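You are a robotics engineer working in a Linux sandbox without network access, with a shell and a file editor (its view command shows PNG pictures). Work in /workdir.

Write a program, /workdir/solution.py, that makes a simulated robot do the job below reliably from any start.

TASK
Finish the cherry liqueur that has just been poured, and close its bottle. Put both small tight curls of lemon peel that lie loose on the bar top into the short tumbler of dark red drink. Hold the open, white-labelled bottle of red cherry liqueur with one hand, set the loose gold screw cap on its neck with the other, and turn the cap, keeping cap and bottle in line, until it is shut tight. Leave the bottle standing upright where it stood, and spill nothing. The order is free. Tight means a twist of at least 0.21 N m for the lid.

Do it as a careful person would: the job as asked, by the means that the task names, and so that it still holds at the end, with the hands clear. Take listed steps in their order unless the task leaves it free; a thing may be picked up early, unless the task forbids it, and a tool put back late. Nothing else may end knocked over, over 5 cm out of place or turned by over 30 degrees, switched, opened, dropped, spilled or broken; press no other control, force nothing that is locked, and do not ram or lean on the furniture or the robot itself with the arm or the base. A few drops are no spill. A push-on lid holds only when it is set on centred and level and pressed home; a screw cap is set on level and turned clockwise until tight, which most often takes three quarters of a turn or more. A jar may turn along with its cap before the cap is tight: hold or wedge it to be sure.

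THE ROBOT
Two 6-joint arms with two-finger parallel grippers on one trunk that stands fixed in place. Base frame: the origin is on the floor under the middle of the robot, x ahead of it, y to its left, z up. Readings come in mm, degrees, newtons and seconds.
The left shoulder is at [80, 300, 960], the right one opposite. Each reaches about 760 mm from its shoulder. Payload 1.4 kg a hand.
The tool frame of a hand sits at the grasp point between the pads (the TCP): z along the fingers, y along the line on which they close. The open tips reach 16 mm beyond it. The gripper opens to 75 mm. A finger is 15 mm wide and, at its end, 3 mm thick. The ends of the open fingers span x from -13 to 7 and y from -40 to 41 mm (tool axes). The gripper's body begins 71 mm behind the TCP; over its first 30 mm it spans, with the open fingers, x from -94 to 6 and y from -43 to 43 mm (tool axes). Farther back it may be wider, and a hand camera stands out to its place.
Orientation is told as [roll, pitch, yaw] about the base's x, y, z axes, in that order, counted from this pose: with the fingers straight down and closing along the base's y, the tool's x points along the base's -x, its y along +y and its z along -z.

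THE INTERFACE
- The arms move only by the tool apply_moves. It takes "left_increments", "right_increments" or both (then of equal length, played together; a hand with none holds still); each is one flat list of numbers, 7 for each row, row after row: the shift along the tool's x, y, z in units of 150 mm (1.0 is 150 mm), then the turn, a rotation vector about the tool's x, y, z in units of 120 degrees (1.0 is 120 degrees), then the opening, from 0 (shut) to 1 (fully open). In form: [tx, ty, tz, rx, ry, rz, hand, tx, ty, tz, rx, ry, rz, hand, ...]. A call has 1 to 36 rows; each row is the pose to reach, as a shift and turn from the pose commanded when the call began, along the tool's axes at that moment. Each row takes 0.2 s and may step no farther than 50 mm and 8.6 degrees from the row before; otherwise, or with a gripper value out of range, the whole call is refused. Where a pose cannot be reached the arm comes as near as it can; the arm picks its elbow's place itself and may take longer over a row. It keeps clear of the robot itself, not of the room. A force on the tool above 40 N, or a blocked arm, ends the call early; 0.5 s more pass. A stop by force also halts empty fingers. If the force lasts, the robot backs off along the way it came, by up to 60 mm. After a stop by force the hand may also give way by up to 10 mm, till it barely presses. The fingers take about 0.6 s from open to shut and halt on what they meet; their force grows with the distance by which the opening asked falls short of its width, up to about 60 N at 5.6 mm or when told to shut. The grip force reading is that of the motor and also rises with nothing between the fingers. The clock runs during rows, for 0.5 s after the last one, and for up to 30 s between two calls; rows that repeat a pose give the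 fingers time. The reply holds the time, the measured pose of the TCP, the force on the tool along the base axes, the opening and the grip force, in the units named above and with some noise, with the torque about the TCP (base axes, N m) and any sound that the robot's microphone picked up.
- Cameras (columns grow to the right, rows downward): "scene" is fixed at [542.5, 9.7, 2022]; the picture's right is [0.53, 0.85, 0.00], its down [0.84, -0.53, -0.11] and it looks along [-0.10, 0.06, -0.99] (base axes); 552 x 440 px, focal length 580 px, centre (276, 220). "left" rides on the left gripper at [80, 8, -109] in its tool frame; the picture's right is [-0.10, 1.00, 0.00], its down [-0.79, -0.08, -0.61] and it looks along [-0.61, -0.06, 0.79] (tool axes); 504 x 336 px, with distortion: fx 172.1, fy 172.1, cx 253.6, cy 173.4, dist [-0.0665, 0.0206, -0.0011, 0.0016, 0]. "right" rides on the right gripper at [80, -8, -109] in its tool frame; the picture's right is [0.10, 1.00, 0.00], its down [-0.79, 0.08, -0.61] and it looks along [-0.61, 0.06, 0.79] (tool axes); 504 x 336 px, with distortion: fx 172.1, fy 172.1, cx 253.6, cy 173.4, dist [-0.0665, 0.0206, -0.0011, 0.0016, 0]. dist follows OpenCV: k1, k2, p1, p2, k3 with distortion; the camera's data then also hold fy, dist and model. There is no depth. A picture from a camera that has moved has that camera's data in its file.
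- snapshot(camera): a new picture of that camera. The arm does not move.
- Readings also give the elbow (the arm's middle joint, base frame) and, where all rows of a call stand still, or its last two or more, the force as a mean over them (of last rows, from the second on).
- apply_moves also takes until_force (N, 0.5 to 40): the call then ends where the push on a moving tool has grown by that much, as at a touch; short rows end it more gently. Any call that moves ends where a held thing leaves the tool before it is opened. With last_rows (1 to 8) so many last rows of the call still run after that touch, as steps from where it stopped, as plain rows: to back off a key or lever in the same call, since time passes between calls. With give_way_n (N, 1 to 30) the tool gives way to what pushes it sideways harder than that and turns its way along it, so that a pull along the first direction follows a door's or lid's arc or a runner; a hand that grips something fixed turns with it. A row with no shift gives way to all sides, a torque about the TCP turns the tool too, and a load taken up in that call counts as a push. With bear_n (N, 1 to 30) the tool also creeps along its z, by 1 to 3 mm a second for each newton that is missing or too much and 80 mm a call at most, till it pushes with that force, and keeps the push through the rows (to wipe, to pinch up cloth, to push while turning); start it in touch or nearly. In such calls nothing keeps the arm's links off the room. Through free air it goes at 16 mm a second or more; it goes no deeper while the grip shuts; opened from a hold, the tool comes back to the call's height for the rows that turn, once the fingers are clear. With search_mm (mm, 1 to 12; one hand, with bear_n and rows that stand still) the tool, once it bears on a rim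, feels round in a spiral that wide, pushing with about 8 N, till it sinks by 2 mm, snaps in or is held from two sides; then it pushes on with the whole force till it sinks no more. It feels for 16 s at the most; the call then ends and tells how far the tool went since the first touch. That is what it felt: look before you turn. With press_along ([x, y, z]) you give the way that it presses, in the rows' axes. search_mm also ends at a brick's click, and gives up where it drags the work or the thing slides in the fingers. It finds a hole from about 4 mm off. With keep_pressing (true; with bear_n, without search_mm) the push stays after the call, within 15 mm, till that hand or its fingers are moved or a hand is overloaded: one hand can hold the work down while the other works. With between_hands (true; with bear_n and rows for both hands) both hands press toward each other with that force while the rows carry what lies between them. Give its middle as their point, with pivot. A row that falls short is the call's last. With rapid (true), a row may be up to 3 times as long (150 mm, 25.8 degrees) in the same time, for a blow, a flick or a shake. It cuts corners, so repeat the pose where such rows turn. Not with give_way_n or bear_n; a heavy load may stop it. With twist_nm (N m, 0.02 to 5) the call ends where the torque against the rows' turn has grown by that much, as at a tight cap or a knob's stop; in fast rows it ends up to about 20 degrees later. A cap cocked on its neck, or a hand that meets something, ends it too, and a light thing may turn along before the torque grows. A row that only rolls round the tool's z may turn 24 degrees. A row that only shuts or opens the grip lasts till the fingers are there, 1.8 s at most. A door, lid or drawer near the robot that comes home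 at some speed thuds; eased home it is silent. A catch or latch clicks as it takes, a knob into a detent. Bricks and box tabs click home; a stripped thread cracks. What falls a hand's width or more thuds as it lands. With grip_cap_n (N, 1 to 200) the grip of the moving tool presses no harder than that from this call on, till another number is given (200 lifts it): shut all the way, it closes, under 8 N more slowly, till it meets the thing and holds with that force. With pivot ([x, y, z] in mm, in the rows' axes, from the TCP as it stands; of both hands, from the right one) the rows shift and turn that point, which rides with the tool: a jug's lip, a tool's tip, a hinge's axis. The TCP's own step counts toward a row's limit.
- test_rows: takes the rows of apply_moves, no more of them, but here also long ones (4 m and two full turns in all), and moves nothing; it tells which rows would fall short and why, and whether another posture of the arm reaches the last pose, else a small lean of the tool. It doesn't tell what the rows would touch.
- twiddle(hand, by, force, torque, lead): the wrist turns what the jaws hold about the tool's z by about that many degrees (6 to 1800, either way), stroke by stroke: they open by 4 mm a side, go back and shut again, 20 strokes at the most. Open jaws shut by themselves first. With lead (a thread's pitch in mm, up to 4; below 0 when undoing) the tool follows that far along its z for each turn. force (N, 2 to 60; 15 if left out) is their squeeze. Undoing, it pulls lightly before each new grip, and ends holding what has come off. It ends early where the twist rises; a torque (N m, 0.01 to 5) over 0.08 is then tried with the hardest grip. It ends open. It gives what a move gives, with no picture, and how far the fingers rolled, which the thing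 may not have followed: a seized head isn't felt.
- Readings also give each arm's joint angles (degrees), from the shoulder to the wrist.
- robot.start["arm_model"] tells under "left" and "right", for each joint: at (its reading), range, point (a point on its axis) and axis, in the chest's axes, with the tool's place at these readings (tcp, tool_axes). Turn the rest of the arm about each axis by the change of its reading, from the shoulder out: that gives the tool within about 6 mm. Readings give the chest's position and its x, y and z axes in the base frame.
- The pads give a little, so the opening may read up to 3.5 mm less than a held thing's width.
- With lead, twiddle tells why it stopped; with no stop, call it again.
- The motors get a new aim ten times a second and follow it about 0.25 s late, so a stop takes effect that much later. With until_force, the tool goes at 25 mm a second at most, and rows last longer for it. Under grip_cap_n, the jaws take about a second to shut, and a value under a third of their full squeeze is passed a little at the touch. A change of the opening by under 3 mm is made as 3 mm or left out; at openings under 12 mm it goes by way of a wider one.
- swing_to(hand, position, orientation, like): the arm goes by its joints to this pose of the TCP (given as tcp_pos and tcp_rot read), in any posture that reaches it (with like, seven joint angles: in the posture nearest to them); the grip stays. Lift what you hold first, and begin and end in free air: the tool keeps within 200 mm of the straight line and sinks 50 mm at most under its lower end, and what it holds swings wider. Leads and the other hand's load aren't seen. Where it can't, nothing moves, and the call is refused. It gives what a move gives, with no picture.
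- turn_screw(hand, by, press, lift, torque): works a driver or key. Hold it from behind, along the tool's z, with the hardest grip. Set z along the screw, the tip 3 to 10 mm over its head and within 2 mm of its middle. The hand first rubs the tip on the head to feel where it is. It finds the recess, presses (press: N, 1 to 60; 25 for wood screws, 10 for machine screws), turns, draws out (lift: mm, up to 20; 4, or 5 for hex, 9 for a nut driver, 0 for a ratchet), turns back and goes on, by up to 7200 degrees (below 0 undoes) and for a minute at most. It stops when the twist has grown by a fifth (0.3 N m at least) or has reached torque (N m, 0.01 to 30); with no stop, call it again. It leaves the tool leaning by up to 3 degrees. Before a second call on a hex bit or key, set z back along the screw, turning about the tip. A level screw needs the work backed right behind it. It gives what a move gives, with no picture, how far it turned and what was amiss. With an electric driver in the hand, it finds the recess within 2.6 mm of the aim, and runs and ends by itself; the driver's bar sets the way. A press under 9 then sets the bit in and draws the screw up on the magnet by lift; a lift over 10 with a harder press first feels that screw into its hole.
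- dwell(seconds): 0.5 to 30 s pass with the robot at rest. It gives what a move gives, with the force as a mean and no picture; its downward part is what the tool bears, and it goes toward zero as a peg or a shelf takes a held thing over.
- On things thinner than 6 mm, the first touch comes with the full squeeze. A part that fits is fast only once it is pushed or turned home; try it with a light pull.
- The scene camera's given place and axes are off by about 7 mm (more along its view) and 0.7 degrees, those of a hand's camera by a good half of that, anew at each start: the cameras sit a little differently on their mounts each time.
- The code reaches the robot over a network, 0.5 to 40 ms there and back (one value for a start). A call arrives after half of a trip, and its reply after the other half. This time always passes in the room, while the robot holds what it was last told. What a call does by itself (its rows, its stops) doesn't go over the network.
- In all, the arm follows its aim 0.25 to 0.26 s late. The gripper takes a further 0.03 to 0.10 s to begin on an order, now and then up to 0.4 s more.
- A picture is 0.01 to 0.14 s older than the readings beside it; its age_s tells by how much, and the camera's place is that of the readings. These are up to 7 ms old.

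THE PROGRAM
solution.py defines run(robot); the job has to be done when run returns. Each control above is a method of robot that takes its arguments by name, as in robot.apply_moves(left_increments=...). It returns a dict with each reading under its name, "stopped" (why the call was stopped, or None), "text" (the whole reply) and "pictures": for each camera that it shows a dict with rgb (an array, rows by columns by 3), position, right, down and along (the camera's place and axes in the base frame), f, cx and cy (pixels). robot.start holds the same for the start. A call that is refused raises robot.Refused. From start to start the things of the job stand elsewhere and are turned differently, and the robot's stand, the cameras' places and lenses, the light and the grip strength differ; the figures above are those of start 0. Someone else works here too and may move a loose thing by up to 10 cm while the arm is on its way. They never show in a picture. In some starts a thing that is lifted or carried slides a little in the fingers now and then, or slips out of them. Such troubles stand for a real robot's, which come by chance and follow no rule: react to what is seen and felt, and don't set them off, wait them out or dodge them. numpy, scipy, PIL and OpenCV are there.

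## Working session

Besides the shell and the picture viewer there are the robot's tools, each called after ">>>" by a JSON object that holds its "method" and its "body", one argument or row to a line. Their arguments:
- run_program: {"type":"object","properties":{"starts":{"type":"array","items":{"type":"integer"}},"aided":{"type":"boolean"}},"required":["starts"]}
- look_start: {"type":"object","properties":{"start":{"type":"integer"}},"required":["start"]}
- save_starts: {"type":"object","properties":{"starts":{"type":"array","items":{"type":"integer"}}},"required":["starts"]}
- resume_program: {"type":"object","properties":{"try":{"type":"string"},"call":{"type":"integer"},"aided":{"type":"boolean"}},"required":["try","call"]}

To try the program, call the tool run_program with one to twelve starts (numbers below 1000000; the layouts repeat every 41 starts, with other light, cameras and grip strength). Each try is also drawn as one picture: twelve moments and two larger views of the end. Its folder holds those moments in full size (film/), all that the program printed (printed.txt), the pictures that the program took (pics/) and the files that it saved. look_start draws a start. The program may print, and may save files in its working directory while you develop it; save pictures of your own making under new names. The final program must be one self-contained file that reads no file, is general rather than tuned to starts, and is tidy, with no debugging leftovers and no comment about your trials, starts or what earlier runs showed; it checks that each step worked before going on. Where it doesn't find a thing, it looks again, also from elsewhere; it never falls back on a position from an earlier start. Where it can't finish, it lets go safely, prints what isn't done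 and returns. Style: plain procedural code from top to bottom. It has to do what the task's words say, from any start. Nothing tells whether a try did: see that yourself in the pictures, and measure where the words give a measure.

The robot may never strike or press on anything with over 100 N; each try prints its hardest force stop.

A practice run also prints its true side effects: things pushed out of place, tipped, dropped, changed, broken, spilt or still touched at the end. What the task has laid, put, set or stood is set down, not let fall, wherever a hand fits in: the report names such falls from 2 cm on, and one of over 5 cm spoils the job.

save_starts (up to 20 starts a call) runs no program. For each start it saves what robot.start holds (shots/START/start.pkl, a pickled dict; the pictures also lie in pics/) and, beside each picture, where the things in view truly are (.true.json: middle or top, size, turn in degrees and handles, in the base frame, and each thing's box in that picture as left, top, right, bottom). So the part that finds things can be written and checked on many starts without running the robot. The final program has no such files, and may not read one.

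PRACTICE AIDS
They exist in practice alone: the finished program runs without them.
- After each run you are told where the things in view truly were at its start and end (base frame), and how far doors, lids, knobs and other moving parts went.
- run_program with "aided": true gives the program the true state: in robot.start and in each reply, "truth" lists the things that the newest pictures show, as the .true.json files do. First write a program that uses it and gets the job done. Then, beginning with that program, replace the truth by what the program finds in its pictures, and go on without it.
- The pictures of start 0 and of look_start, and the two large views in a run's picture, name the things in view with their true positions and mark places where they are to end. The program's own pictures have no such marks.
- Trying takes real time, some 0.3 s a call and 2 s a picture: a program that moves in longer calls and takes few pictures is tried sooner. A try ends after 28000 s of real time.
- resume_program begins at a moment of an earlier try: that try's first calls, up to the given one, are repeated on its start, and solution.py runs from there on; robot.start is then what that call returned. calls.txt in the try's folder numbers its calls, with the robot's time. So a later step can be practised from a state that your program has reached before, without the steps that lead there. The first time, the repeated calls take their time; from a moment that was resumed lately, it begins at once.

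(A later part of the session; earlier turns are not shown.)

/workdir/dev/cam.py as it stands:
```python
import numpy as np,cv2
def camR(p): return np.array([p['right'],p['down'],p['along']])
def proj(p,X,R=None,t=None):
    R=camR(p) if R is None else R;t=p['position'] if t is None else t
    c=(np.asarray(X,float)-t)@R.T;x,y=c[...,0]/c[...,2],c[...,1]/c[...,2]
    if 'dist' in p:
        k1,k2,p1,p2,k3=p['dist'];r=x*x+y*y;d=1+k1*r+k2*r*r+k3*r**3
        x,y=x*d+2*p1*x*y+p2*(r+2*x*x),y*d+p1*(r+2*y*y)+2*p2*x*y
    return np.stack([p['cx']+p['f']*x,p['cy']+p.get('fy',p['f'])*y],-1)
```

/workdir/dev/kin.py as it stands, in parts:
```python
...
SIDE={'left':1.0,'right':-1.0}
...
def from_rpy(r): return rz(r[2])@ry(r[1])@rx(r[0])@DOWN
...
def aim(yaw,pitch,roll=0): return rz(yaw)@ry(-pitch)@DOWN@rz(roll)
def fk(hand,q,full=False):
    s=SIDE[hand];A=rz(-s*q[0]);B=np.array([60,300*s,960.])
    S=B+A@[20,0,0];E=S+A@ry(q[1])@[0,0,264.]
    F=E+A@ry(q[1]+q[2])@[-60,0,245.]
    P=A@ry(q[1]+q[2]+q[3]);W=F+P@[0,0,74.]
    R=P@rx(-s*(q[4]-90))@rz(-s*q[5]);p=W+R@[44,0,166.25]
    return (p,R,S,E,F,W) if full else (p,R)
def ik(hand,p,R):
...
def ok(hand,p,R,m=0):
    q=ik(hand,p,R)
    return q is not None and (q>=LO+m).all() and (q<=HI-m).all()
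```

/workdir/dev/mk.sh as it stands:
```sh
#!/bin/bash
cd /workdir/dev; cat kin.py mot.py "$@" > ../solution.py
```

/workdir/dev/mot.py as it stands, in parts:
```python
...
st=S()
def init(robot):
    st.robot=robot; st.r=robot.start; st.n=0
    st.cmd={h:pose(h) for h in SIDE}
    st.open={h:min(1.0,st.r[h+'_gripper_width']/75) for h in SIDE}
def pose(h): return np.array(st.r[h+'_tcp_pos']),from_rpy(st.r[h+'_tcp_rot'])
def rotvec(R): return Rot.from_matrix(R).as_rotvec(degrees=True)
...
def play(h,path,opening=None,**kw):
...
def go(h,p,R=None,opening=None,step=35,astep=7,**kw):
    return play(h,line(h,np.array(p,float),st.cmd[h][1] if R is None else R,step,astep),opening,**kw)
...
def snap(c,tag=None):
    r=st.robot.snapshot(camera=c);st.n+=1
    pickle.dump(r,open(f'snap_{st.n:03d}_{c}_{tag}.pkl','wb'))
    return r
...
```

```bash
cd /workdir/runs/009_start0; cut -c1-210 printed.txt | head -8
cd /workdir/dev; cat > e5.py <<'E'
LOG=[]
def rec(h,tag):
    p,R=pose(h);LOG.append((tag,h,st.r['clock'],ik(h,*st.cmd[h]),ik(h,p,R),st.cmd[h][0],p,st.r[h+'_force'],st.r[h+'_moment']))
def run(robot):
    init(robot);rng=np.random.default_rng(0)
    for h in SIDE: go(h,[280,300*SIDE[h],1020])
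    for h in SIDE:
        s=SIDE[h]
        for c,R in (([500,300*s,1040],aim(0,35)),([640,300*s,1150],aim(0,80))):
            c=np.array(c,float);go(h,c,R);rec(h,'arrive')
            st.r=robot.dwell(seconds=2);rec(h,'dwell')
            for ax in (2,0,1):
                for d in (3,6,9,12,15,18,24,18,12,6,0,-6,-12,-18,-24,-12,0):
                    p=c.copy();p[ax]+=d;go(h,p);rec(h,'ax%d'%ax)
            for k in range(12):
                go(h,c+rng.uniform(-40,40,3),step=[35,10][k%2]);rec(h,'rnd%d'%(k%2))
            for k in range(8):
                t=c+rng.uniform(-30,30,3);go(h,t);rec(h,'pre')
                q=ik(h,t,R);amp=np.array([1,1.2,1.2,2.5,2.5,2.5])
                play(h,[fk(h,q+amp*a) for a in (1,-0.85,0.7,-0.55,0.4,-0.25,0.1,0)]);rec(h,'dither')
        go(h,[280,300*s,1020],aim(0,0))
    pickle.dump(LOG,open('log.pkl','wb'))
E
./mk.sh e5.py
```

```text
STOP stopped in row 2 (right hand): the force on the tool changed by as much as was asked; the commanded pose now lies on the row's line, as far along as the tool got
 t=8.0 right p=[514.2 -27.4 964.7] rpy=[-0.1, -35.7, 29.8] err=[0. 0. 0.] [0. 0. 0.] F=[4.5, 3.1, 3.5] M=[-0.03, 0.1, -0.01] w=45.1 g=0.2 q=[31.1 35.5 65.9 43.  90.9  1.1] stop=stopped in row 2 (right hand): th
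gripped t=11.3 right p=[513.9 -27.6 962.8] rpy=[0.1, -35.2, 29.8] err=[-0.3 -0.2 -1.9] [-0.1  0.5  0.1] F=[-0.7, 0.2, 0.3] M=[-0.04, 0.03, -0.02] w=0.0 g=12.0 q=[31.1 35.9 65.4 43.5 90.7  1.1] stop=None
g [([514.0, -29.0, 928.0], -52.0, 163), ([450.0, 137.0, 928.0], -115.0, 166), ([639.0, -68.0, 966.0], 12.0, 0)]
 t=13.7 right p=[ 423.   -97.3 1075.6] rpy=[0.2, -58.9, 25.6] err=[ 3.   2.7 -4.4] [-0.4  1.   0.8] F=[5.9, 2.6, 3.7] M=[0.0, 0.09, 0.06] w=0.0 g=11.2 q=[ 30.5  -8.5 108.5  21.2  93.9   2.5] stop=None
up [([514.0, -29.0, 928.0], -52.0, 163), ([450.0, 137.0, 928.0], -115.0, 166), ([639.0, -68.0, 966.0], 12.0, 0)]
 t=18.1 right p=[ 638.9  -67.6 1031.7] rpy=[0.0, -54.7, 22.2] err=[-0.3  1.4 -3.1] [-0.1  0.3  0.2] F=[3.8, 1.2, 1.8] M=[0.03, 0.03, -0.06] w=0.0 g=11.7 q=[21.8 45.6 44.1 35.6 89.7 -0.2] stop=None
over [([514.0, -29.0, 928.0], -52.0, 163), ([450.0, 137.0, 928.0], -115.0, 166), ([639.0, -68.0, 966.0], 13.0, 0)]
```

>>> {"method": "run_program", "body": {
  "starts": [3]
}}

```text
start 3: the program crashed; ended at 61 s after 69 calls; force stops 0; side effects: none; picture: runs/010_start3/film.png
truly, at the start (base frame, mm): lemon twist middle [613.0, -75.0, 928.0], turned -78.0 degrees; tumbler middle [757.0, -111.0, 966.0], turned -93.0 degrees; lemon twist middle [624.0, 25.0, 928.0], turned 52.0 degrees; liqueur bottle middle [747.0, 94.0, 1046.0], turned 125.0 degrees; lid middle [650.0, 200.0, 931.0], turned 90.0 degrees; middle bar drawer middle [703.0, -250.0, 771.0], slid to 0.0 (shut 0.0, open 320.0); left bar drawer middle [703.0, 440.0, 771.0], slid to 0.0 (shut 0.0, open 320.0)
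truly, at the end (base frame, mm): lemon twist middle [613.0, -75.0, 928.0], turned -78.0 degrees; tumbler middle [757.0, -111.0, 966.0], turned -93.0 degrees; lemon twist middle [624.0, 25.0, 928.0], turned 52.0 degrees; liqueur bottle middle [747.0, 94.0, 1046.0], turned 125.0 degrees; lid middle [650.0, 200.0, 931.0], turned 90.0 degrees; left bar drawer middle [703.0, 440.0, 771.0], slid to 0.0 (shut 0.0, open 320.0); lemon reamer middle [905.0, 275.0, 951.0], turned -90.0 degrees; empty swing-top bottle lever middle [913.0, 445.0, 1068.0], turned to -0.0 degrees (shut 0.0, open 135.0); empty swing-top bottle bail middle [920.0, 445.0, 1093.0], turned to -0.0 degrees (shut 0.0, open 170.0); empty swing-top bottle stopper middle [920.0, 445.0, 1113.0], turned to 0.0 degrees (shut 0.0, open 180.0); empty swing-top bottle middle [920.0, 445.0, 1014.0], turned -90.0 degrees
truly, parts that move: middle bar drawer slides from 0 (shut) to 320 (open) mm: 0 at the start, 0 to 0 on the way, 0 at the end; left bar drawer slides from 0 (shut) to 320 (open) mm: 0 at the start, 0 to 0 on the way, 0 at the end; empty swing-top bottle lever turns from 0 (shut) to 135 (open) degrees: -0 at the start, -0 to -0 on the way, -0 at the end; empty swing-top bottle bail turns from 0 (shut) to 170 (open) degrees: -0 at the start, -0 to -0 on the way, -0 at the end; empty swing-top bottle stopper turns from 0 (shut) to 180 (open) degrees: 0 at the start, 0 to 0 on the way, 0 at the end
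Traceback (most recent call last):
  File "solution.py", line 106, in run
    play(h,[fk(h,q+amp*a) for a in (1,-0.85,0.7,-0.55,0.4,-0.25,0.1,0)]);rec(h,'dither')
    ~~~~^^^^^^^^^^^^^^^^^^^^^^^^^^^^^^^^^^^^^^^^^^^^^^^^^^^^^^^^^^^^^^^^
  File "solution.py", line 59, in play
    st.r=st.robot.apply_moves(**{h+'_increments':[float(x) for x in rows]},**kw)
         ~~~~~~~~~~~~~~~~~~~~^^^^^^^^^^^^^^^^^^^^^^^^^^^^^^^^^^^^^^^^^^^^^^^^^^^
Refused: row 2 steps farther than a row can; nothing moved
```

```bash
cd /workdir/dev; sed -i 's/amp=np.array(\[1,1.2,1.2,2.5,2.5,2.5\])/amp=np.array([1,1,-1.2,1.8,1.8,1.8])/' e5.py; ./mk.sh e5.py
```

```text
(no output)
```

>>> {"method": "run_program", "body": {
  "starts": [3],
  "aided": true
}}

```text
start 3: the program ran to its end; ended at 332 s after 328 calls; force stops 0; side effects: none; picture: runs/011_start3/film.png
truly, at the start (base frame, mm): lemon twist middle [613.0, -75.0, 928.0], turned -78.0 degrees; tumbler middle [757.0, -111.0, 966.0], turned -93.0 degrees; lemon twist middle [624.0, 25.0, 928.0], turned 52.0 degrees; liqueur bottle middle [747.0, 94.0, 1046.0], turned 125.0 degrees; lid middle [650.0, 200.0, 931.0], turned 90.0 degrees; middle bar drawer middle [703.0, -250.0, 771.0], slid to 0.0 (shut 0.0, open 320.0); left bar drawer middle [703.0, 440.0, 771.0], slid to 0.0 (shut 0.0, open 320.0)
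truly, at the end (base frame, mm): lemon twist middle [613.0, -75.0, 928.0], turned -78.0 degrees; tumbler middle [757.0, -111.0, 966.0], turned -93.0 degrees; lemon twist middle [624.0, 25.0, 928.0], turned 52.0 degrees; liqueur bottle middle [747.0, 94.0, 1046.0], turned 125.0 degrees; lid middle [650.0, 200.0, 931.0], turned 90.0 degrees
truly, parts that move: middle bar drawer slides from 0 (shut) to 320 (open) mm: 0 at the start, 0 to 0 on the way, 0 at the end; left bar drawer slides from 0 (shut) to 320 (open) mm: 0 at the start, 0 to 0 on the way, 0 at the end; empty swing-top bottle lever turns from 0 (shut) to 135 (open) degrees: -0 at the start, -0 to -0 on the way, -0 at the end; empty swing-top bottle bail turns from 0 (shut) to 170 (open) degrees: -0 at the start, -0 to -0 on the way, -0 at the end; empty swing-top bottle stopper turns from 0 (shut) to 180 (open) degrees: 0 at the start, 0 to 0 on the way, 0 at the end; lemon juice bottle stopper turns from 0 (shut) to 180 (open) degrees: -157.3 at the start, -157.3 to -157.3 on the way, -157.3 at the end; lemon juice bottle bail turns from 0 (shut) to 170 (open) degrees: 168.1 at the start, 168.1 to 168.1 on the way, 168.1 at the end; lemon juice bottle lever turns from 0 (shut) to 135 (open) degrees: 24.3 at the start, 24.3 to 24.3 on the way, 24.3 at the end
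```

```bash
cd /workdir/dev; cat > t4.py <<'E'
import pickle,numpy as np
np.set_printoptions(suppress=True,linewidth=200,precision=2)
L=pickle.load(open('../runs/011_start3/log.pkl','rb'))
for l in L[:19]+L[53:59]+L[65:71]: print(l[0],l[5].round(0),(l[6]-l[5]).round(1),(l[4]-l[3]).round(2),l[7])
for tag in ('rnd0','rnd1','pre','dither'):
    for h in ('left','right'):
        E=np.array([l[6]-l[5] for l in L if l[0]==tag and l[1]==h]);Q=np.array([l[4]-l[3] for l in L if l[0]==tag and l[1]==h])
        print(tag,h,E.mean(0),E.std(0),Q.mean(0),Q.std(0))
E
python3 t4.py
```

```text
arrive [ 500.  300. 1040.] [-2.7  0.8 -0.8] [-0.19 -0.18  0.21  0.47 -0.25 -0.08] [-7.8, -1.0, -4.6]
dwell [ 500.  300. 1040.] [-2.6  0.3 -0.6] [-0.12 -0.24  0.29  0.36 -0.21 -0.01] [-3.4, 0.0, -2.2]
ax2 [ 500.  300. 1043.] [-0.2  0.2  0. ] [-0.1  -0.15  0.23 -0.18 -0.2  -0.  ] [-3.7, 0.3, -2.1]
ax2 [ 500.  300. 1046.] [-0.2  0.   0. ] [-0.07 -0.35  0.58 -0.53 -0.18  0.02] [-4.0, -0.1, -2.4]
ax2 [ 500.  300. 1049.] [-0.7 -0.1 -0.3] [-0.07 -0.39  0.66 -0.47 -0.24 -0.06] [-6.5, -0.3, -5.2]
ax2 [ 500.  300. 1052.] [0.  0.7 0.2] [-0.18 -0.41  0.65 -0.64 -0.24 -0.06] [-5.2, 0.2, -3.2]
ax2 [ 500.  300. 1055.] [-0.5  0.2  0.4] [-0.1  -0.41  0.57 -0.46 -0.2  -0.  ] [-5.3, -0.6, -3.0]
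ax2 [ 500.  300. 1058.] [-0.8  0.7  0.4] [-0.18 -0.49  0.67 -0.48 -0.24 -0.06] [-4.5, -0.4, -3.2]
ax2 [ 500.  300. 1064.] [-0.1  0.5  1.5] [-0.15 -0.46  0.46 -0.5  -0.23 -0.04] [-4.3, 0.6, -2.6]
ax2 [ 500.  300. 1058.] [-0.1  0.3  3.8] [-0.12 -0.08 -0.66  0.44 -0.21 -0.01] [2.5, 0.7, 5.0]
ax2 [ 500.  300. 1052.] [0.3 0.1 0.8] [-0.1   0.23 -0.52  0.4  -0.26 -0.08] [4.5, -0.3, 3.5]
ax2 [ 500.  300. 1046.] [-0.3  0.4 -2.7] [-0.13  0.51 -0.31  0.51 -0.22 -0.03] [6.2, -0.1, 3.0]
ax2 [ 500.  300. 1040.] [ 0.2  0.4 -2.7] [-0.13  0.73 -0.64  0.71 -0.22 -0.03] [5.5, 0.0, 2.9]
ax2 [ 500.  300. 1034.] [ 0.6  0.6 -2.9] [-0.16  0.82 -0.71  0.69 -0.23 -0.05] [6.3, 0.5, 1.7]
ax2 [ 500.  300. 1028.] [ 0.   0.5 -3.5] [-0.15  0.66 -0.36  0.5  -0.23 -0.04] [4.8, 0.0, 3.1]
ax2 [ 500.  300. 1022.] [ 0.6  0.9 -2.8] [-0.21  0.73 -0.57  0.54 -0.26 -0.09] [5.5, -0.3, 2.3]
ax2 [ 500.  300. 1016.] [ 0.4  0.8 -3.7] [-0.19  0.86 -0.6   0.65 -0.25 -0.08] [4.7, -0.4, 3.2]
ax2 [ 500.  300. 1028.] [-0.3  0.9 -6.8] [-0.21  0.59  0.45 -0.13 -0.26 -0.09] [-1.7, -0.1, -3.2]
ax2 [ 500.  300. 1040.] [ 0.7  0.9 -1.7] [-0.21  0.19  0.11 -0.2  -0.26 -0.09] [1.4, 0.4, -0.6]
rnd0 [ 511.  282. 1003.] [0.  0.5 5.6] [-0.21 -0.3  -0.72  0.61 -0.46 -0.26] [1.0, 0.5, 2.1]
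rnd1 [ 461.  325. 1073.] [ 1.6 -0.5 -6.6] [ 0.14  0.71  0.41 -0.33  0.18  0.16] [3.0, -1.3, -0.4]
rnd0 [ 509.  318. 1043.] [-4.5  1.4 -1.2] [-0.32 -0.41  0.53  0.59 -0.35 -0.28] [-5.8, -0.3, -3.8]
rnd1 [ 535.  325. 1000.] [-0.4 -1.2  6.4] [ 0.12 -0.37 -0.77  0.74  0.01  0.2 ] [2.1, -1.1, 1.6]
rnd0 [ 529.  263. 1058.] [-0.6  0.6  2.3] [-0.2  -0.5   0.34 -0.28 -0.44 -0.27] [-1.6, 1.6, -1.2]
rnd1 [ 474.  329. 1043.] [ 0.8 -0.3 -2.6] [ 0.05  0.75 -0.57  0.52  0.03  0.09] [7.9, -1.1, 3.2]
pre [ 499.  323. 1066.] [ 1.9 -1.5 -6.5] [ 0.27  0.85  0.09 -0.15  0.25  0.28] [-2.1, -1.2, -3.8]
dither [ 499.  323. 1066.] [ 1.1 -0.3 -2.5] [-0.01  0.52 -0.25  0.14 -0.13  0.06] [-0.6, -0.4, -1.0]
pre [ 491.  304. 1029.] [ 1.7  1.4 -2.3] [-0.31  0.91 -0.84  0.54 -0.36 -0.1 ] [8.3, 2.0, 3.7]
dither [ 491.  304. 1029.] [ 0.1 -0.3 -1.8] [ 0.08  0.35 -0.18  0.23  0.09 -0.02] [1.3, -0.8, 0.4]
pre [ 506.  290. 1033.] [-0.9  0.9  1.9] [-0.13 -0.53  0.42 -0.29 -0.14 -0.36] [-4.7, 0.8, -2.2]
dither [ 506.  290. 1034.] [-1.1 -0.2 -0.7] [ 0.08  0.02  0.01  0.27  0.13 -0.09] [-3.3, -0.7, -2.7]
rnd0 left [ 0.2   0.44 -0.54] [2.47 1.1  4.84] [-0.09  0.16 -0.37  0.54 -0.09 -0.09] [0.23 0.67 0.64 0.36 0.44 0.24]
rnd0 right [-1.23  0.48  0.37] [2.34 1.16 4.76] [ 0.1  -0.21  0.17  0.18  0.17  0.08] [0.2  0.64 0.56 0.52 0.33 0.26]
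rnd1 left [ 0.19 -0.19 -0.94] [1.99 1.32 4.72] [ 0.06  0.12  0.06 -0.02  0.1   0.04] [0.17 0.62 0.49 0.44 0.22 0.19]
rnd1 right [0.57 0.03 0.39] [2.28 1.16 4.18] [ 0.03  0.07 -0.2   0.13  0.14  0.04] [0.2  0.74 0.71 0.65 0.33 0.36]
pre left [ 1.04  0.39 -1.24] [2.39 1.33 3.66] [-0.    0.32 -0.33  0.27  0.08  0.02] [0.22 0.63 0.63 0.39 0.26 0.26]
pre right [ 0.15 -0.36  0.99] [2.7  1.34 4.33] [-0.06 -0.03 -0.12  0.07 -0.08 -0.09] [0.24 0.75 0.64 0.53 0.38 0.3 ]
dither left [ 0.7   0.15 -1.96] [1.03 0.51 1.36] [ 0.03  0.32 -0.17  0.17  0.13 -0.02] [0.07 0.21 0.12 0.1  0.15 0.06]
dither right [ 0.35 -0.19 -0.6 ] [0.88 0.52 2.12] [-0.    0.21 -0.27  0.27  0.06 -0.04] [0.07 0.24 0.2  0.19 0.12 0.09]
```

```bash
cd /workdir/dev; cat >> mot.py <<'E'
def qnow(h): return np.delete(np.array(st.r[h+'_joint angles']),2)
def qcmd(h): return ik(h,*st.cmd[h])
def jline(h,q0,q1,step=35,astep=7):
    n=1
    while True:
        P=[fk(h,q0+(q1-q0)*k/n) for k in range(n+1)]
        w=max(max(np.linalg.norm(a[0]-b[0])/step,np.linalg.norm(rotvec(a[1].T@b[1]))/astep) for a,b in zip(P,P[1:]))
        if w<=1: return P[1:]
        n=max(n+1,int(n*w))
def jgo(h,q,opening=None,**kw): return play(h,jline(h,qcmd(h),np.array(q,float)),opening,**kw)
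E
cat > e6.py <<'E'
LOG=[]
def run(robot):
    init(robot);rng=np.random.default_rng(int(abs(robot.start['pictures']['scene']['position'][0])*10))
    for h in SIDE: go(h,[280,300*SIDE[h],1020])
    V={'a':(np.array([.5,1.1,-1.3,1.2,.7,.7]),np.linspace(1.3,0.3,12)),'b':(np.array([.5,1.1,-1.3,1.2,.7,.7]),np.linspace(1.6,0.6,12)),
       'c':(np.array([.5,1.1,-1.3,1.2,.7,.7]),np.linspace(1.3,0.3,20)),'d':(np.array([.5,1.1,1.1,-1.4,.7,.7]),np.linspace(1.4,0.4,12))}
    for h in SIDE:
        s=SIDE[h]
        for k in range(16):
            while True:
                t=np.array([rng.uniform(300,470),s*rng.uniform(150,420),rng.uniform(1010,1200)]);R=aim(np.degrees(np.arctan2(t[1]-300*s,t[0]-60))+rng.uniform(-45,45),rng.uniform(0,75),rng.uniform(-15,15))
                if ok(h,t,R,5) and ik(h,t,R)[2]>25 and (t+R@[80,0,-109])[2]>1000: break
            q=ik(h,t,R);jgo(h,q);name='abcd'[k%4];amp,dec=V[name];off=np.zeros(6);E=[pose(h)[0]-t]
            for it in range(3):
                play(h,[fk(h,q+off+amp*a*(-1)**i) for i,a in enumerate(dec)]+[fk(h,q+off)]);E.append(pose(h)[0]-t)
                off+=q-ik(h,*pose(h))
            LOG.append((name,h,E));snap(h)
        jgo(h,ik(h,np.array([280,300*s,1020]),aim(0,0)))
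    pickle.dump(LOG,open('log.pkl','wb'))
E
./mk.sh e6.py
```

```text
(no output)
```

>>> {"method": "run_program", "body": {
  "starts": [3,1,18],
  "aided": true
}}

```text
start 3: the program ran to its end; ended at 418 s after 164 calls; force stops 0; side effects: none; picture: runs/012_start3/film.png
truly, at the start (base frame, mm): lemon twist middle [613.0, -75.0, 928.0], turned -78.0 degrees; tumbler middle [757.0, -111.0, 966.0], turned -93.0 degrees; lemon twist middle [624.0, 25.0, 928.0], turned 52.0 degrees; liqueur bottle middle [747.0, 94.0, 1046.0], turned 125.0 degrees; lid middle [650.0, 200.0, 931.0], turned 90.0 degrees; middle bar drawer middle [703.0, -250.0, 771.0], slid to 0.0 (shut 0.0, open 320.0); left bar drawer middle [703.0, 440.0, 771.0], slid to 0.0 (shut 0.0, open 320.0)
truly, at the end (base frame, mm): lemon twist middle [613.0, -75.0, 928.0], turned -78.0 degrees; tumbler middle [757.0, -111.0, 966.0], turned -93.0 degrees; lemon twist middle [624.0, 25.0, 928.0], turned 52.0 degrees; liqueur bottle middle [747.0, 94.0, 1046.0], turned 125.0 degrees; lid middle [650.0, 200.0, 931.0], turned 90.0 degrees
truly, parts that move: middle bar drawer slides from 0 (shut) to 320 (open) mm: 0 at the start, 0 to 0 on the way, 0 at the end; left bar drawer slides from 0 (shut) to 320 (open) mm: 0 at the start, 0 to 0 on the way, 0 at the end; lemon juice bottle stopper turns from 0 (shut) to 180 (open) degrees: -157.3 at the start, -157.3 to -157.3 on the way, -157.3 at the end; lemon juice bottle bail turns from 0 (shut) to 170 (open) degrees: 168.1 at the start, 168.1 to 168.1 on the way, 168.1 at the end; lemon juice bottle lever turns from 0 (shut) to 135 (open) degrees: 24.3 at the start, 24.3 to 24.3 on the way, 24.3 at the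 end

start 1: the program ran to its end; ended at 411 s after 164 calls; force stops 0; side effects: none; picture: runs/012_start1/film.png
truly, at the start (base frame, mm): lemon twist middle [571.0, -168.0, 928.0], turned -95.0 degrees; tumbler middle [740.0, -7.0, 966.0], turned 16.0 degrees; lemon twist middle [542.0, -75.0, 928.0], turned -40.0 degrees; liqueur bottle middle [668.0, 123.0, 1046.0], turned -35.0 degrees; lid middle [600.0, 300.0, 931.0], turned 90.0 degrees; middle bar drawer middle [653.0, -150.0, 771.0], slid to 0.0 (shut 0.0, open 320.0); left bar drawer middle [653.0, 540.0, 771.0], slid to 0.0 (shut 0.0, open 320.0); lemon juice bottle middle [820.0, -356.0, 1014.0], turned 100.0 degrees; lemon juice bottle stopper middle [821.0, -320.0, 1029.0], turned to -157.3 degrees (shut 0.0, open 180.0)
truly, at the end (base frame, mm): lemon twist middle [571.0, -168.0, 928.0], turned -95.0 degrees; tumbler middle [740.0, -7.0, 966.0], turned 16.0 degrees; lemon twist middle [542.0, -75.0, 928.0], turned -40.0 degrees; liqueur bottle middle [668.0, 123.0, 1046.0], turned -35.0 degrees; lid middle [600.0, 300.0, 931.0], turned 90.0 degrees
truly, parts that move: middle bar drawer slides from 0 (shut) to 320 (open) mm: 0 at the start, 0 to 0 on the way, 0 at the end; left bar drawer slides from 0 (shut) to 320 (open) mm: 0 at the start, 0 to 0 on the way, 0 at the end; lemon juice bottle stopper turns from 0 (shut) to 180 (open) degrees: -157.3 at the start, -157.3 to -157.3 on the way, -157.3 at the end; empty swing-top bottle lever turns from 0 (shut) to 135 (open) degrees: -0 at the start, -0 to -0 on the way, -0 at the end; empty swing-top bottle bail turns from 0 (shut) to 170 (open) degrees: -0 at the start, -0 to -0 on the way, -0 at the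 end; empty swing-top bottle stopper turns from 0 (shut) to 180 (open) degrees: 0 at the start, 0 to 0 on the way, 0 at the end; lemon juice bottle bail turns from 0 (shut) to 170 (open) degrees: 168.1 at the start, 168.1 to 168.1 on the way, 168.1 at the end; lemon juice bottle lever turns from 0 (shut) to 135 (open) degrees: 24.3 at the start, 24.3 to 24.3 on the way, 24.3 at the end

start 18: the program ran to its end; ended at 419 s after 164 calls; force stops 0; side effects: none; picture: runs/012_start18/film.png
truly, at the start (base frame, mm): lemon twist middle [540.0, -344.0, 928.0], turned 14.0 degrees; tumbler middle [752.0, -168.0, 966.0], turned 115.0 degrees; lemon twist middle [493.0, 62.0, 928.0], turned -138.0 degrees; liqueur bottle middle [683.0, 121.0, 1046.0], turned 81.0 degrees; lid middle [600.0, 200.0, 931.0], turned 90.0 degrees; left bar drawer middle [653.0, 440.0, 771.0], slid to 0.0 (shut 0.0, open 320.0); middle bar drawer middle [653.0, -250.0, 771.0], slid to 0.0 (shut 0.0, open 320.0)
truly, at the end (base frame, mm): lemon twist middle [540.0, -344.0, 928.0], turned 14.0 degrees; tumbler middle [752.0, -168.0, 966.0], turned 115.0 degrees; lemon twist middle [493.0, 62.0, 928.0], turned -138.0 degrees; liqueur bottle middle [683.0, 121.0, 1046.0], turned 81.0 degrees; lid middle [600.0, 200.0, 931.0], turned 90.0 degrees
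truly, parts that move: left bar drawer slides from 0 (shut) to 320 (open) mm: 0 at the start, 0 to 0 on the way, 0 at the end; middle bar drawer slides from 0 (shut) to 320 (open) mm: 0 at the start, 0 to 0 on the way, 0 at the end; empty swing-top bottle bail turns from 0 (shut) to 170 (open) degrees: -0 at the start, -0 to -0 on the way, -0 at the end; empty swing-top bottle stopper turns from 0 (shut) to 180 (open) degrees: 0 at the start, 0 to 0 on the way, 0 at the end; empty swing-top bottle lever turns from 0 (shut) to 135 (open) degrees: -0 at the start, -0 to -0 on the way, -0 at the end; lemon juice bottle stopper turns from 0 (shut) to 180 (open) degrees: -157.3 at the start, -157.3 to -157.3 on the way, -157.3 at the end; lemon juice bottle bail turns from 0 (shut) to 170 (open) degrees: 168.1 at the start, 168.1 to 168.1 on the way, 168.1 at the end; lemon juice bottle lever turns from 0 (shut) to 135 (open) degrees: 24.3 at the start, 24.3 to 24.3 on the way, 24.3 at the end
```

```bash
cd /workdir/dev; cat > t4.py <<'E'
import pickle,numpy as np,glob
np.set_printoptions(suppress=True,linewidth=200,precision=2)
L=sum([pickle.load(open(f,'rb')) for f in glob.glob('../runs/012_*/log.pkl')],[])
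for n in 'abcd':
    E=np.array([l[2] for l in L if l[0]==n]);print(n,np.sqrt((E**2).sum(-1).mean(0)),np.linalg.norm(E,axis=-1).max(0),E[:,1].mean(0))
E
python3 t4.py
cat >> cam.py <<'E'
def rays(p,uv):
    K=np.array([[p['f'],0,p['cx']],[0,p.get('fy',p['f']),p['cy']],[0,0,1]])
    u=cv2.undistortPointsIter(np.asarray(uv,float).reshape(-1,1,2),K,np.asarray(p.get('dist',np.zeros(5)),float),None,None,(3,20,1e-9)).reshape(-1,2)
    d=np.c_[u,np.ones(len(u))];return d/np.linalg.norm(d,axis=1,keepdims=True)
E
cat > t5.py <<'E'
import pickle,glob,numpy as np,sys
from cam import *
from kin import *
np.set_printoptions(suppress=True,linewidth=200,precision=1)
def segs(p):
    g=cv2.cvtColor(p['rgb'],cv2.COLOR_RGB2GRAY);g=(255*(g/255.)**0.7).astype(np.uint8)
    s=cv2.createLineSegmentDetector(cv2.LSD_REFINE_STD).detect(g)[0].reshape(-1,4)+0.5
    l=np.hypot(s[:,0]-s[:,2],s[:,1]-s[:,3]);m=(s[:,:2]+s[:,2:])/2
    k=(l>14)&~((np.abs(m[:,0]-253)<150)&(m[:,1]>145))
    s=s[k];a,b=rays(p,s[:,:2]),rays(p,s[:,2:]);n=np.cross(a,b);ang=np.linalg.norm(n,axis=1)
    return n/ang[:,None]@camR(p),ang,s
def manh(N,w):
    R=np.eye(3)
    for sg in (5,4,3,2,2,1.5,1.2,1,1,1):
        n=N@R.T;k=np.abs(n).argmin(1);r=n[np.arange(len(n)),k];J=np.cross(n,np.eye(3)[k])
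        s=np.radians(sg)*np.maximum(1,0.15/w)
        W=w/(1+(r/s)**2)**2/np.maximum(1,0.15/w)**2
        H=(J*W[:,None]).T@J;d=-np.linalg.solve(H+1e-4*np.eye(3),(J*W[:,None]).T@r);R=Rot.from_rotvec(d).as_matrix()@R
    return R,H
if __name__=='__main__':
  for run in sys.argv[1:]:
    for h in ('left','right'):
        D=[]
        for f in sorted(glob.glob(run+f'/snap*{h}*')):
            p=pickle.load(open(f,'rb'))['pictures'][h];N,w,_=segs(p);R,H=manh(N,w)
            v=Rot.from_matrix(R).as_rotvec(degrees=True);C=camR(p);D.append((v,C,H))
            if run==sys.argv[1] and h=='left': print(v,C@v,np.linalg.eigvalsh(H)*10,len(w))
        A=np.vstack([np.linalg.cholesky(H).T@np.c_[np.eye(3),C.T] for v,C,H in D]);b=np.concatenate([np.linalg.cholesky(H).T@v for v,C,H in D])
        for nm,sl in (('base',slice(0,3)),('tool',slice(3,6)),('both',slice(0,6))):
            x=np.linalg.lstsq(A[:,sl],b,rcond=None)[0];print(run[-8:],h,nm,x,'rms %.2f'%(np.sqrt(((A[:,sl]@x-b)**2).sum()/sum(np.trace(H) for v,C,H in D))))
E
python3 t5.py ../runs/012_*
```

```text
a [2.75 1.14 1.22 1.06] [6.01 1.98 2.23 2.24] [-0.09  0.12 -0.75]
b [3.28 1.21 1.15 1.1 ] [5.98 1.85 1.99 2.36] [-0.12  0.07 -0.89]
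c [2.58 1.12 0.79 1.07] [5.31 1.71 1.29 2.14] [-0.02  0.13 -0.79]
d [2.81 1.53 1.1  1.1 ] [6.86 2.44 2.23 1.9 ] [-0.61  0.23 -0.92]
[-0.   1.6 -1.8] [ 1.2 -2.1 -0.1] [12.8 15.7 43.8] 80
[-0.4  0.8 -1.6] [ 0.3 -1.8 -0.2] [12.7 12.9 43.3] 94
[ 2.2  3.4 -1.3] [ 2.6 -1.7  2.8] [ 6.6 32.3 52.3] 91
[ 1.1  1.6 -1.9] [ 1.7 -2.   0.5] [ 2.7 19.2 36.3] 94
[ 0.6  1.9 -1.8] [ 1.9 -1.7  0.8] [ 9.  15.3 42.2] 109
[ 0.7  3.7 -1.1] [ 2.7 -2.   2.1] [ 4.4 29.6 35.1] 77
[ 2.6  3.5 -1.1] [ 2.2 -2.1  3.3] [ 6.6 32.4 51.4] 88
[-1.7  2.3 -2.3] [ 2.5 -2.4  1.1] [ 8.9 20.8 32.4] 75
[ 1.6  2.  -1.9] [ 2.6 -1.5  1.1] [15.  20.2 51.2] 80
[ 0.5  2.2 -2. ] [ 2.4 -1.6  1. ] [ 8.7 15.8 56. ] 95
[ 1.   1.9 -1.8] [ 2.  -1.9  0.5] [14.3 20.4 52.4] 106
[ 1.3  1.7 -2. ] [ 2.  -2.   0.4] [ 3.5 17.6 34.6] 61
[ 1.3  2.6 -0.8] [ 2.7 -0.9  1.1] [ 5.3 30.6 47.2] 116
[ 1.8  1.9 -1.8] [ 2.3 -2.1  0.7] [10.  20.4 52.8] 110
[ 2.6  1.5 -0.9] [ 2.7 -1.4  0.9] [ 6.7 18.1 74.7] 134
[ 0.4  1.9 -1.5] [ 1.8 -1.7  0.2] [ 6.4 19.7 46.4] 96
2_start1 left base [ 1.4  2.4 -1.5] rms 0.80
2_start1 left tool [ 2.  -1.9  1. ] rms 0.78
2_start1 left both [-0.2  1.7  1.   0.7 -2.4  1.7] rms 0.55
2_start1 right base [-2.4 -1.7  1.5] rms 0.60
2_start1 right tool [-1.3  1.  -2.8] rms 0.33
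2_start1 right both [-0.1 -1.3  0.4 -0.2  0.6 -2.6] rms 0.15
_start18 left base [-2.6 -2.2  1.5] rms 0.67
_start18 left tool [-1.   0.7 -3.3] rms 0.59
_start18 left both [-0.7 -1.7  0.8 -0.1  0.  -2.4] rms 0.22
_start18 right base [ 0.4  0.2 -0.3] rms 0.24
_start18 right tool [ 0.2 -0.1  0.5] rms 0.22
_start18 right both [ 0.1  0.1 -0.3  0.   0.2  0.4] rms 0.21
2_start3 left base [-0.  -2.5 -0.6] rms 0.57
2_start3 left tool [-1.3 -0.6  0.3] rms 1.09
2_start3 left both [-0.7 -2.8 -0.   0.4 -0.5  0.8] rms 0.51
2_start3 right base [ 0.9  0.6 -0.9] rms 0.52
2_start3 right tool [ 0.2 -1.2  0.9] rms 0.44
2_start3 right both [-0.3  0.6  0.5 -0.3 -1.7  1.1] rms 0.37
```

```bash
cd /workdir/dev; cat > t6.py <<'E'
from t5 import *
def blobs(p):
    a=p['rgb'].astype(np.float32);y=np.minimum(a[...,0],a[...,1]*1.25)-a[...,2];m=(y>25)&(y>0.3*a[...,0])&(a[...,1]>0.62*a[...,0])
    n,lab,s,c=cv2.connectedComponentsWithStats(cv2.morphologyEx(m.astype(np.uint8),cv2.MORPH_CLOSE,np.ones((3,3))))
    k=s[1:,4]>6;s=s[1:][k];return np.c_[s[:,0]+s[:,2]/2,s[:,1]+s[:,3]/2]
mount={'left':[80,8,-109],'right':[80,-8,-109]}
import json
for run in sys.argv[1:]:
    s=int(run.split('start')[1]);s0=pickle.load(open(f'../shots/{s}/start.pkl','rb'))
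    T=[x['centre'] for x in json.load(open(f'../shots/{s}/pics/000_scene.true.json'))['things'] if x['name'] in('lid','lemon twist')]
    for h in ('left','right'):
        Rc=camR(s0['pictures'][h])@from_rpy(s0[h+'_tcp_rot']);tc=from_rpy(s0[h+'_tcp_rot']).T@(s0['pictures'][h]['position']-s0[h+'_tcp_pos'])
        D=[];O=[]
        for f in sorted(glob.glob(run+f'/snap*{h}*')):
            p=pickle.load(open(f,'rb'))['pictures'][h];N,w,_=segs(p);R,H=manh(N,w)
            v=Rot.from_matrix(R).as_rotvec(degrees=True);C=camR(p);Rt=C.T@Rc;tcp=p['position']-Rt@tc
            U,_,V=np.linalg.svd(Rt);Rt=U@V;q=ik(h,tcp,Rt)
            J=[];Jp=[]
            for j in range(6):
                d=np.zeros(6);d[j]=0.01;a,b=fk(h,q+d),fk(h,q);J.append(Rot.from_matrix(a[1]@b[1].T).as_rotvec(degrees=True)*100);Jp.append((a[0]-b[0])*100)
            J=np.array(J).T;Jp=np.array(Jp).T
            D.append((v,np.c_[J[:,[0,1,4,5]],Rt[:,:2],J[:,1]*np.sin(np.radians(q[1]+q[2]+q[3]))],H))
            B=blobs(p);Ct=C@R.T;pos=tcp+R@Rt@tc
            for X in T:
                u=proj(p,X,Ct,pos)
                if (np.array(X)-pos)@Ct[2]<50 or len(B)==0: continue
                d=np.linalg.norm(B-u,axis=1);i=d.argmin()
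                if d[i]<14:
                    r=rays(p,B[i])[0]@Ct;O.append((r,np.array(X)-pos,Rt,Jp,np.linalg.norm(X-pos)))
        A=np.vstack([np.linalg.cholesky(H).T@J for v,J,H in D]);b=np.concatenate([np.linalg.cholesky(H).T@v for v,J,H in D])
        for sl in (slice(0,4),slice(0,6),slice(0,7)):
            x=np.linalg.lstsq(A[:,sl],b,rcond=None)[0];print(run[-8:],h,x,'rms %.2f'%(np.sqrt(((A[:,sl]@x-b)**2).sum()/sum(np.trace(H) for v,C,H in D))),end=' | ')
        print()
        for nm in ('none','tool','base+tool','joint+tool'):
            A=[];b=[]
            for r,d,Rt,Jp,L in O:
                P=(np.eye(3)-np.outer(r,r))*(250/L);A.append(P@{'none':np.zeros((3,1)),'tool':Rt,'base+tool':np.c_[np.eye(3),Rt],'joint+tool':np.c_[Jp,Rt]}[nm]);b.append(P@d)
            A=np.vstack(A);b=np.concatenate(b);x=np.linalg.solve(A.T@A+0.05*np.eye(A.shape[1]),A.T@b);print('     ',nm,len(O),x,'rms %.1f'%np.sqrt(((A@x-b)**2).sum()/len(O)))
E
python3 t6.py ../runs/012_*
```

```text
2_start1 left [-0.5  2.6 -0.6 -2.4] rms 0.20 | 2_start1 left [-0.4  2.4 -1.1 -2.3 -0.6  0.2] rms 0.16 | 2_start1 left [-0.3  2.2 -1.  -2.3 -0.4  0.2  0.3] rms 0.16 | 
      none 34 [0.] rms 5.0
      tool 34 [ 9.5  3.  -1.4] rms 1.8
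      base+tool 34 [-0.7 -1.9 -7.6  4.   4.8 -6.3] rms 1.5
      joint+tool 34 [-0.   0.8  0.2  1.3 -0.2 -1.9  1.2  2.4 -4.7] rms 1.4
2_start1 right [ 0.3 -1.3  1.  -2.6] rms 0.30 | 2_start1 right [ 0.3 -0.7  0.9 -2.6  0.2 -0.7] rms 0.25 | 2_start1 right [ 0.3 -0.8  0.9 -2.6  0.2 -0.7  0.1] rms 0.25 | 
      none 34 [0.] rms 4.4
      tool 34 [-7.1 -0.4  4.9] rms 1.9
      base+tool 34 [-5.1  0.8  0.2 -9.6 -3.1  5.6] rms 1.7
      joint+tool 34 [ 1.6 -0.8 -0.2 -1.6  2.4 -2.   3.1 -2.6  6. ] rms 1.6
_start18 left [ 0.2 -1.6 -1.3  3.1] rms 0.20 | _start18 left [ 0.1 -1.4 -1.3  2.9  0.2 -0.2] rms 0.16 | _start18 left [ 0.1 -1.7 -1.3  3.   0.1 -0.2  0.5] rms 0.16 | 
      none 27 [0.] rms 3.5
      tool 27 [-2.5 -5.2  3.6] rms 2.3
      base+tool 27 [-2.4 -1.9 -2.3 -5.4 -2.9  2.4] rms 2.2
      joint+tool 27 [-1.7  0.5 -0.9  0.1 -2.2  4.1  2.4 -5.4  4.1] rms 1.9
_start18 right [-0.   0.3 -0.2  0.5] rms 0.18 | _start18 right [-0.2  0.3 -0.1  0.4 -0.3 -0.1] rms 0.18 | _start18 right [-0.1  0.1 -0.1  0.4 -0.2 -0.1  0.4] rms 0.17 | 
      none 28 [0.] rms 2.8
      tool 28 [-1.7 -1.6 -0.1] rms 2.4
      base+tool 28 [-5.8 -1.9 -3.8 -7.3  0.2 -1.7] rms 1.4
      joint+tool 28 [-0.2 -0.3  0.4  1.   0.4  0.1 -6.   0.1 -0.8] rms 1.6
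2_start3 left [-0.4 -2.5 -0.7 -1. ] rms 0.22 | 2_start3 left [-0.1 -2.5 -0.8 -0.9 -0.3 -0.2] rms 0.20 | 2_start3 left [-0.1 -2.8 -0.7 -0.9 -0.3 -0.2  0.5] rms 0.20 | 
      none 35 [0.] rms 3.7
      tool 35 [-0.7 -4.9 -6.4] rms 1.9
      base+tool 35 [ 2.8 -4.3 -2.3 -1.3 -2.5 -7.1] rms 1.7
      joint+tool 35 [ 0.1 -0.4  0.2 -1.7 -1.   1.5  3.3 -1.9 -2.4] rms 1.3
2_start3 right [0.1 0.6 0.6 1.5] rms 0.28 | 2_start3 right [ 0.1  0.9  0.5  1.4  0.1 -0.4] rms 0.22 | 2_start3 right [-0.   0.4  0.4  1.3  0.1 -0.4  0.7] rms 0.21 | 
      none 28 [0.] rms 3.4
      tool 28 [-5.  -3.9  0.8] rms 1.6
      base+tool 28 [-1.8 -2.5  2.4 -3.7 -3.1  1.6] rms 1.6
      joint+tool 28 [-0.9 -0.4  0.6 -0.6 -1.2 -1.5 -4.7 -1.9  0.4] rms 1.5
```

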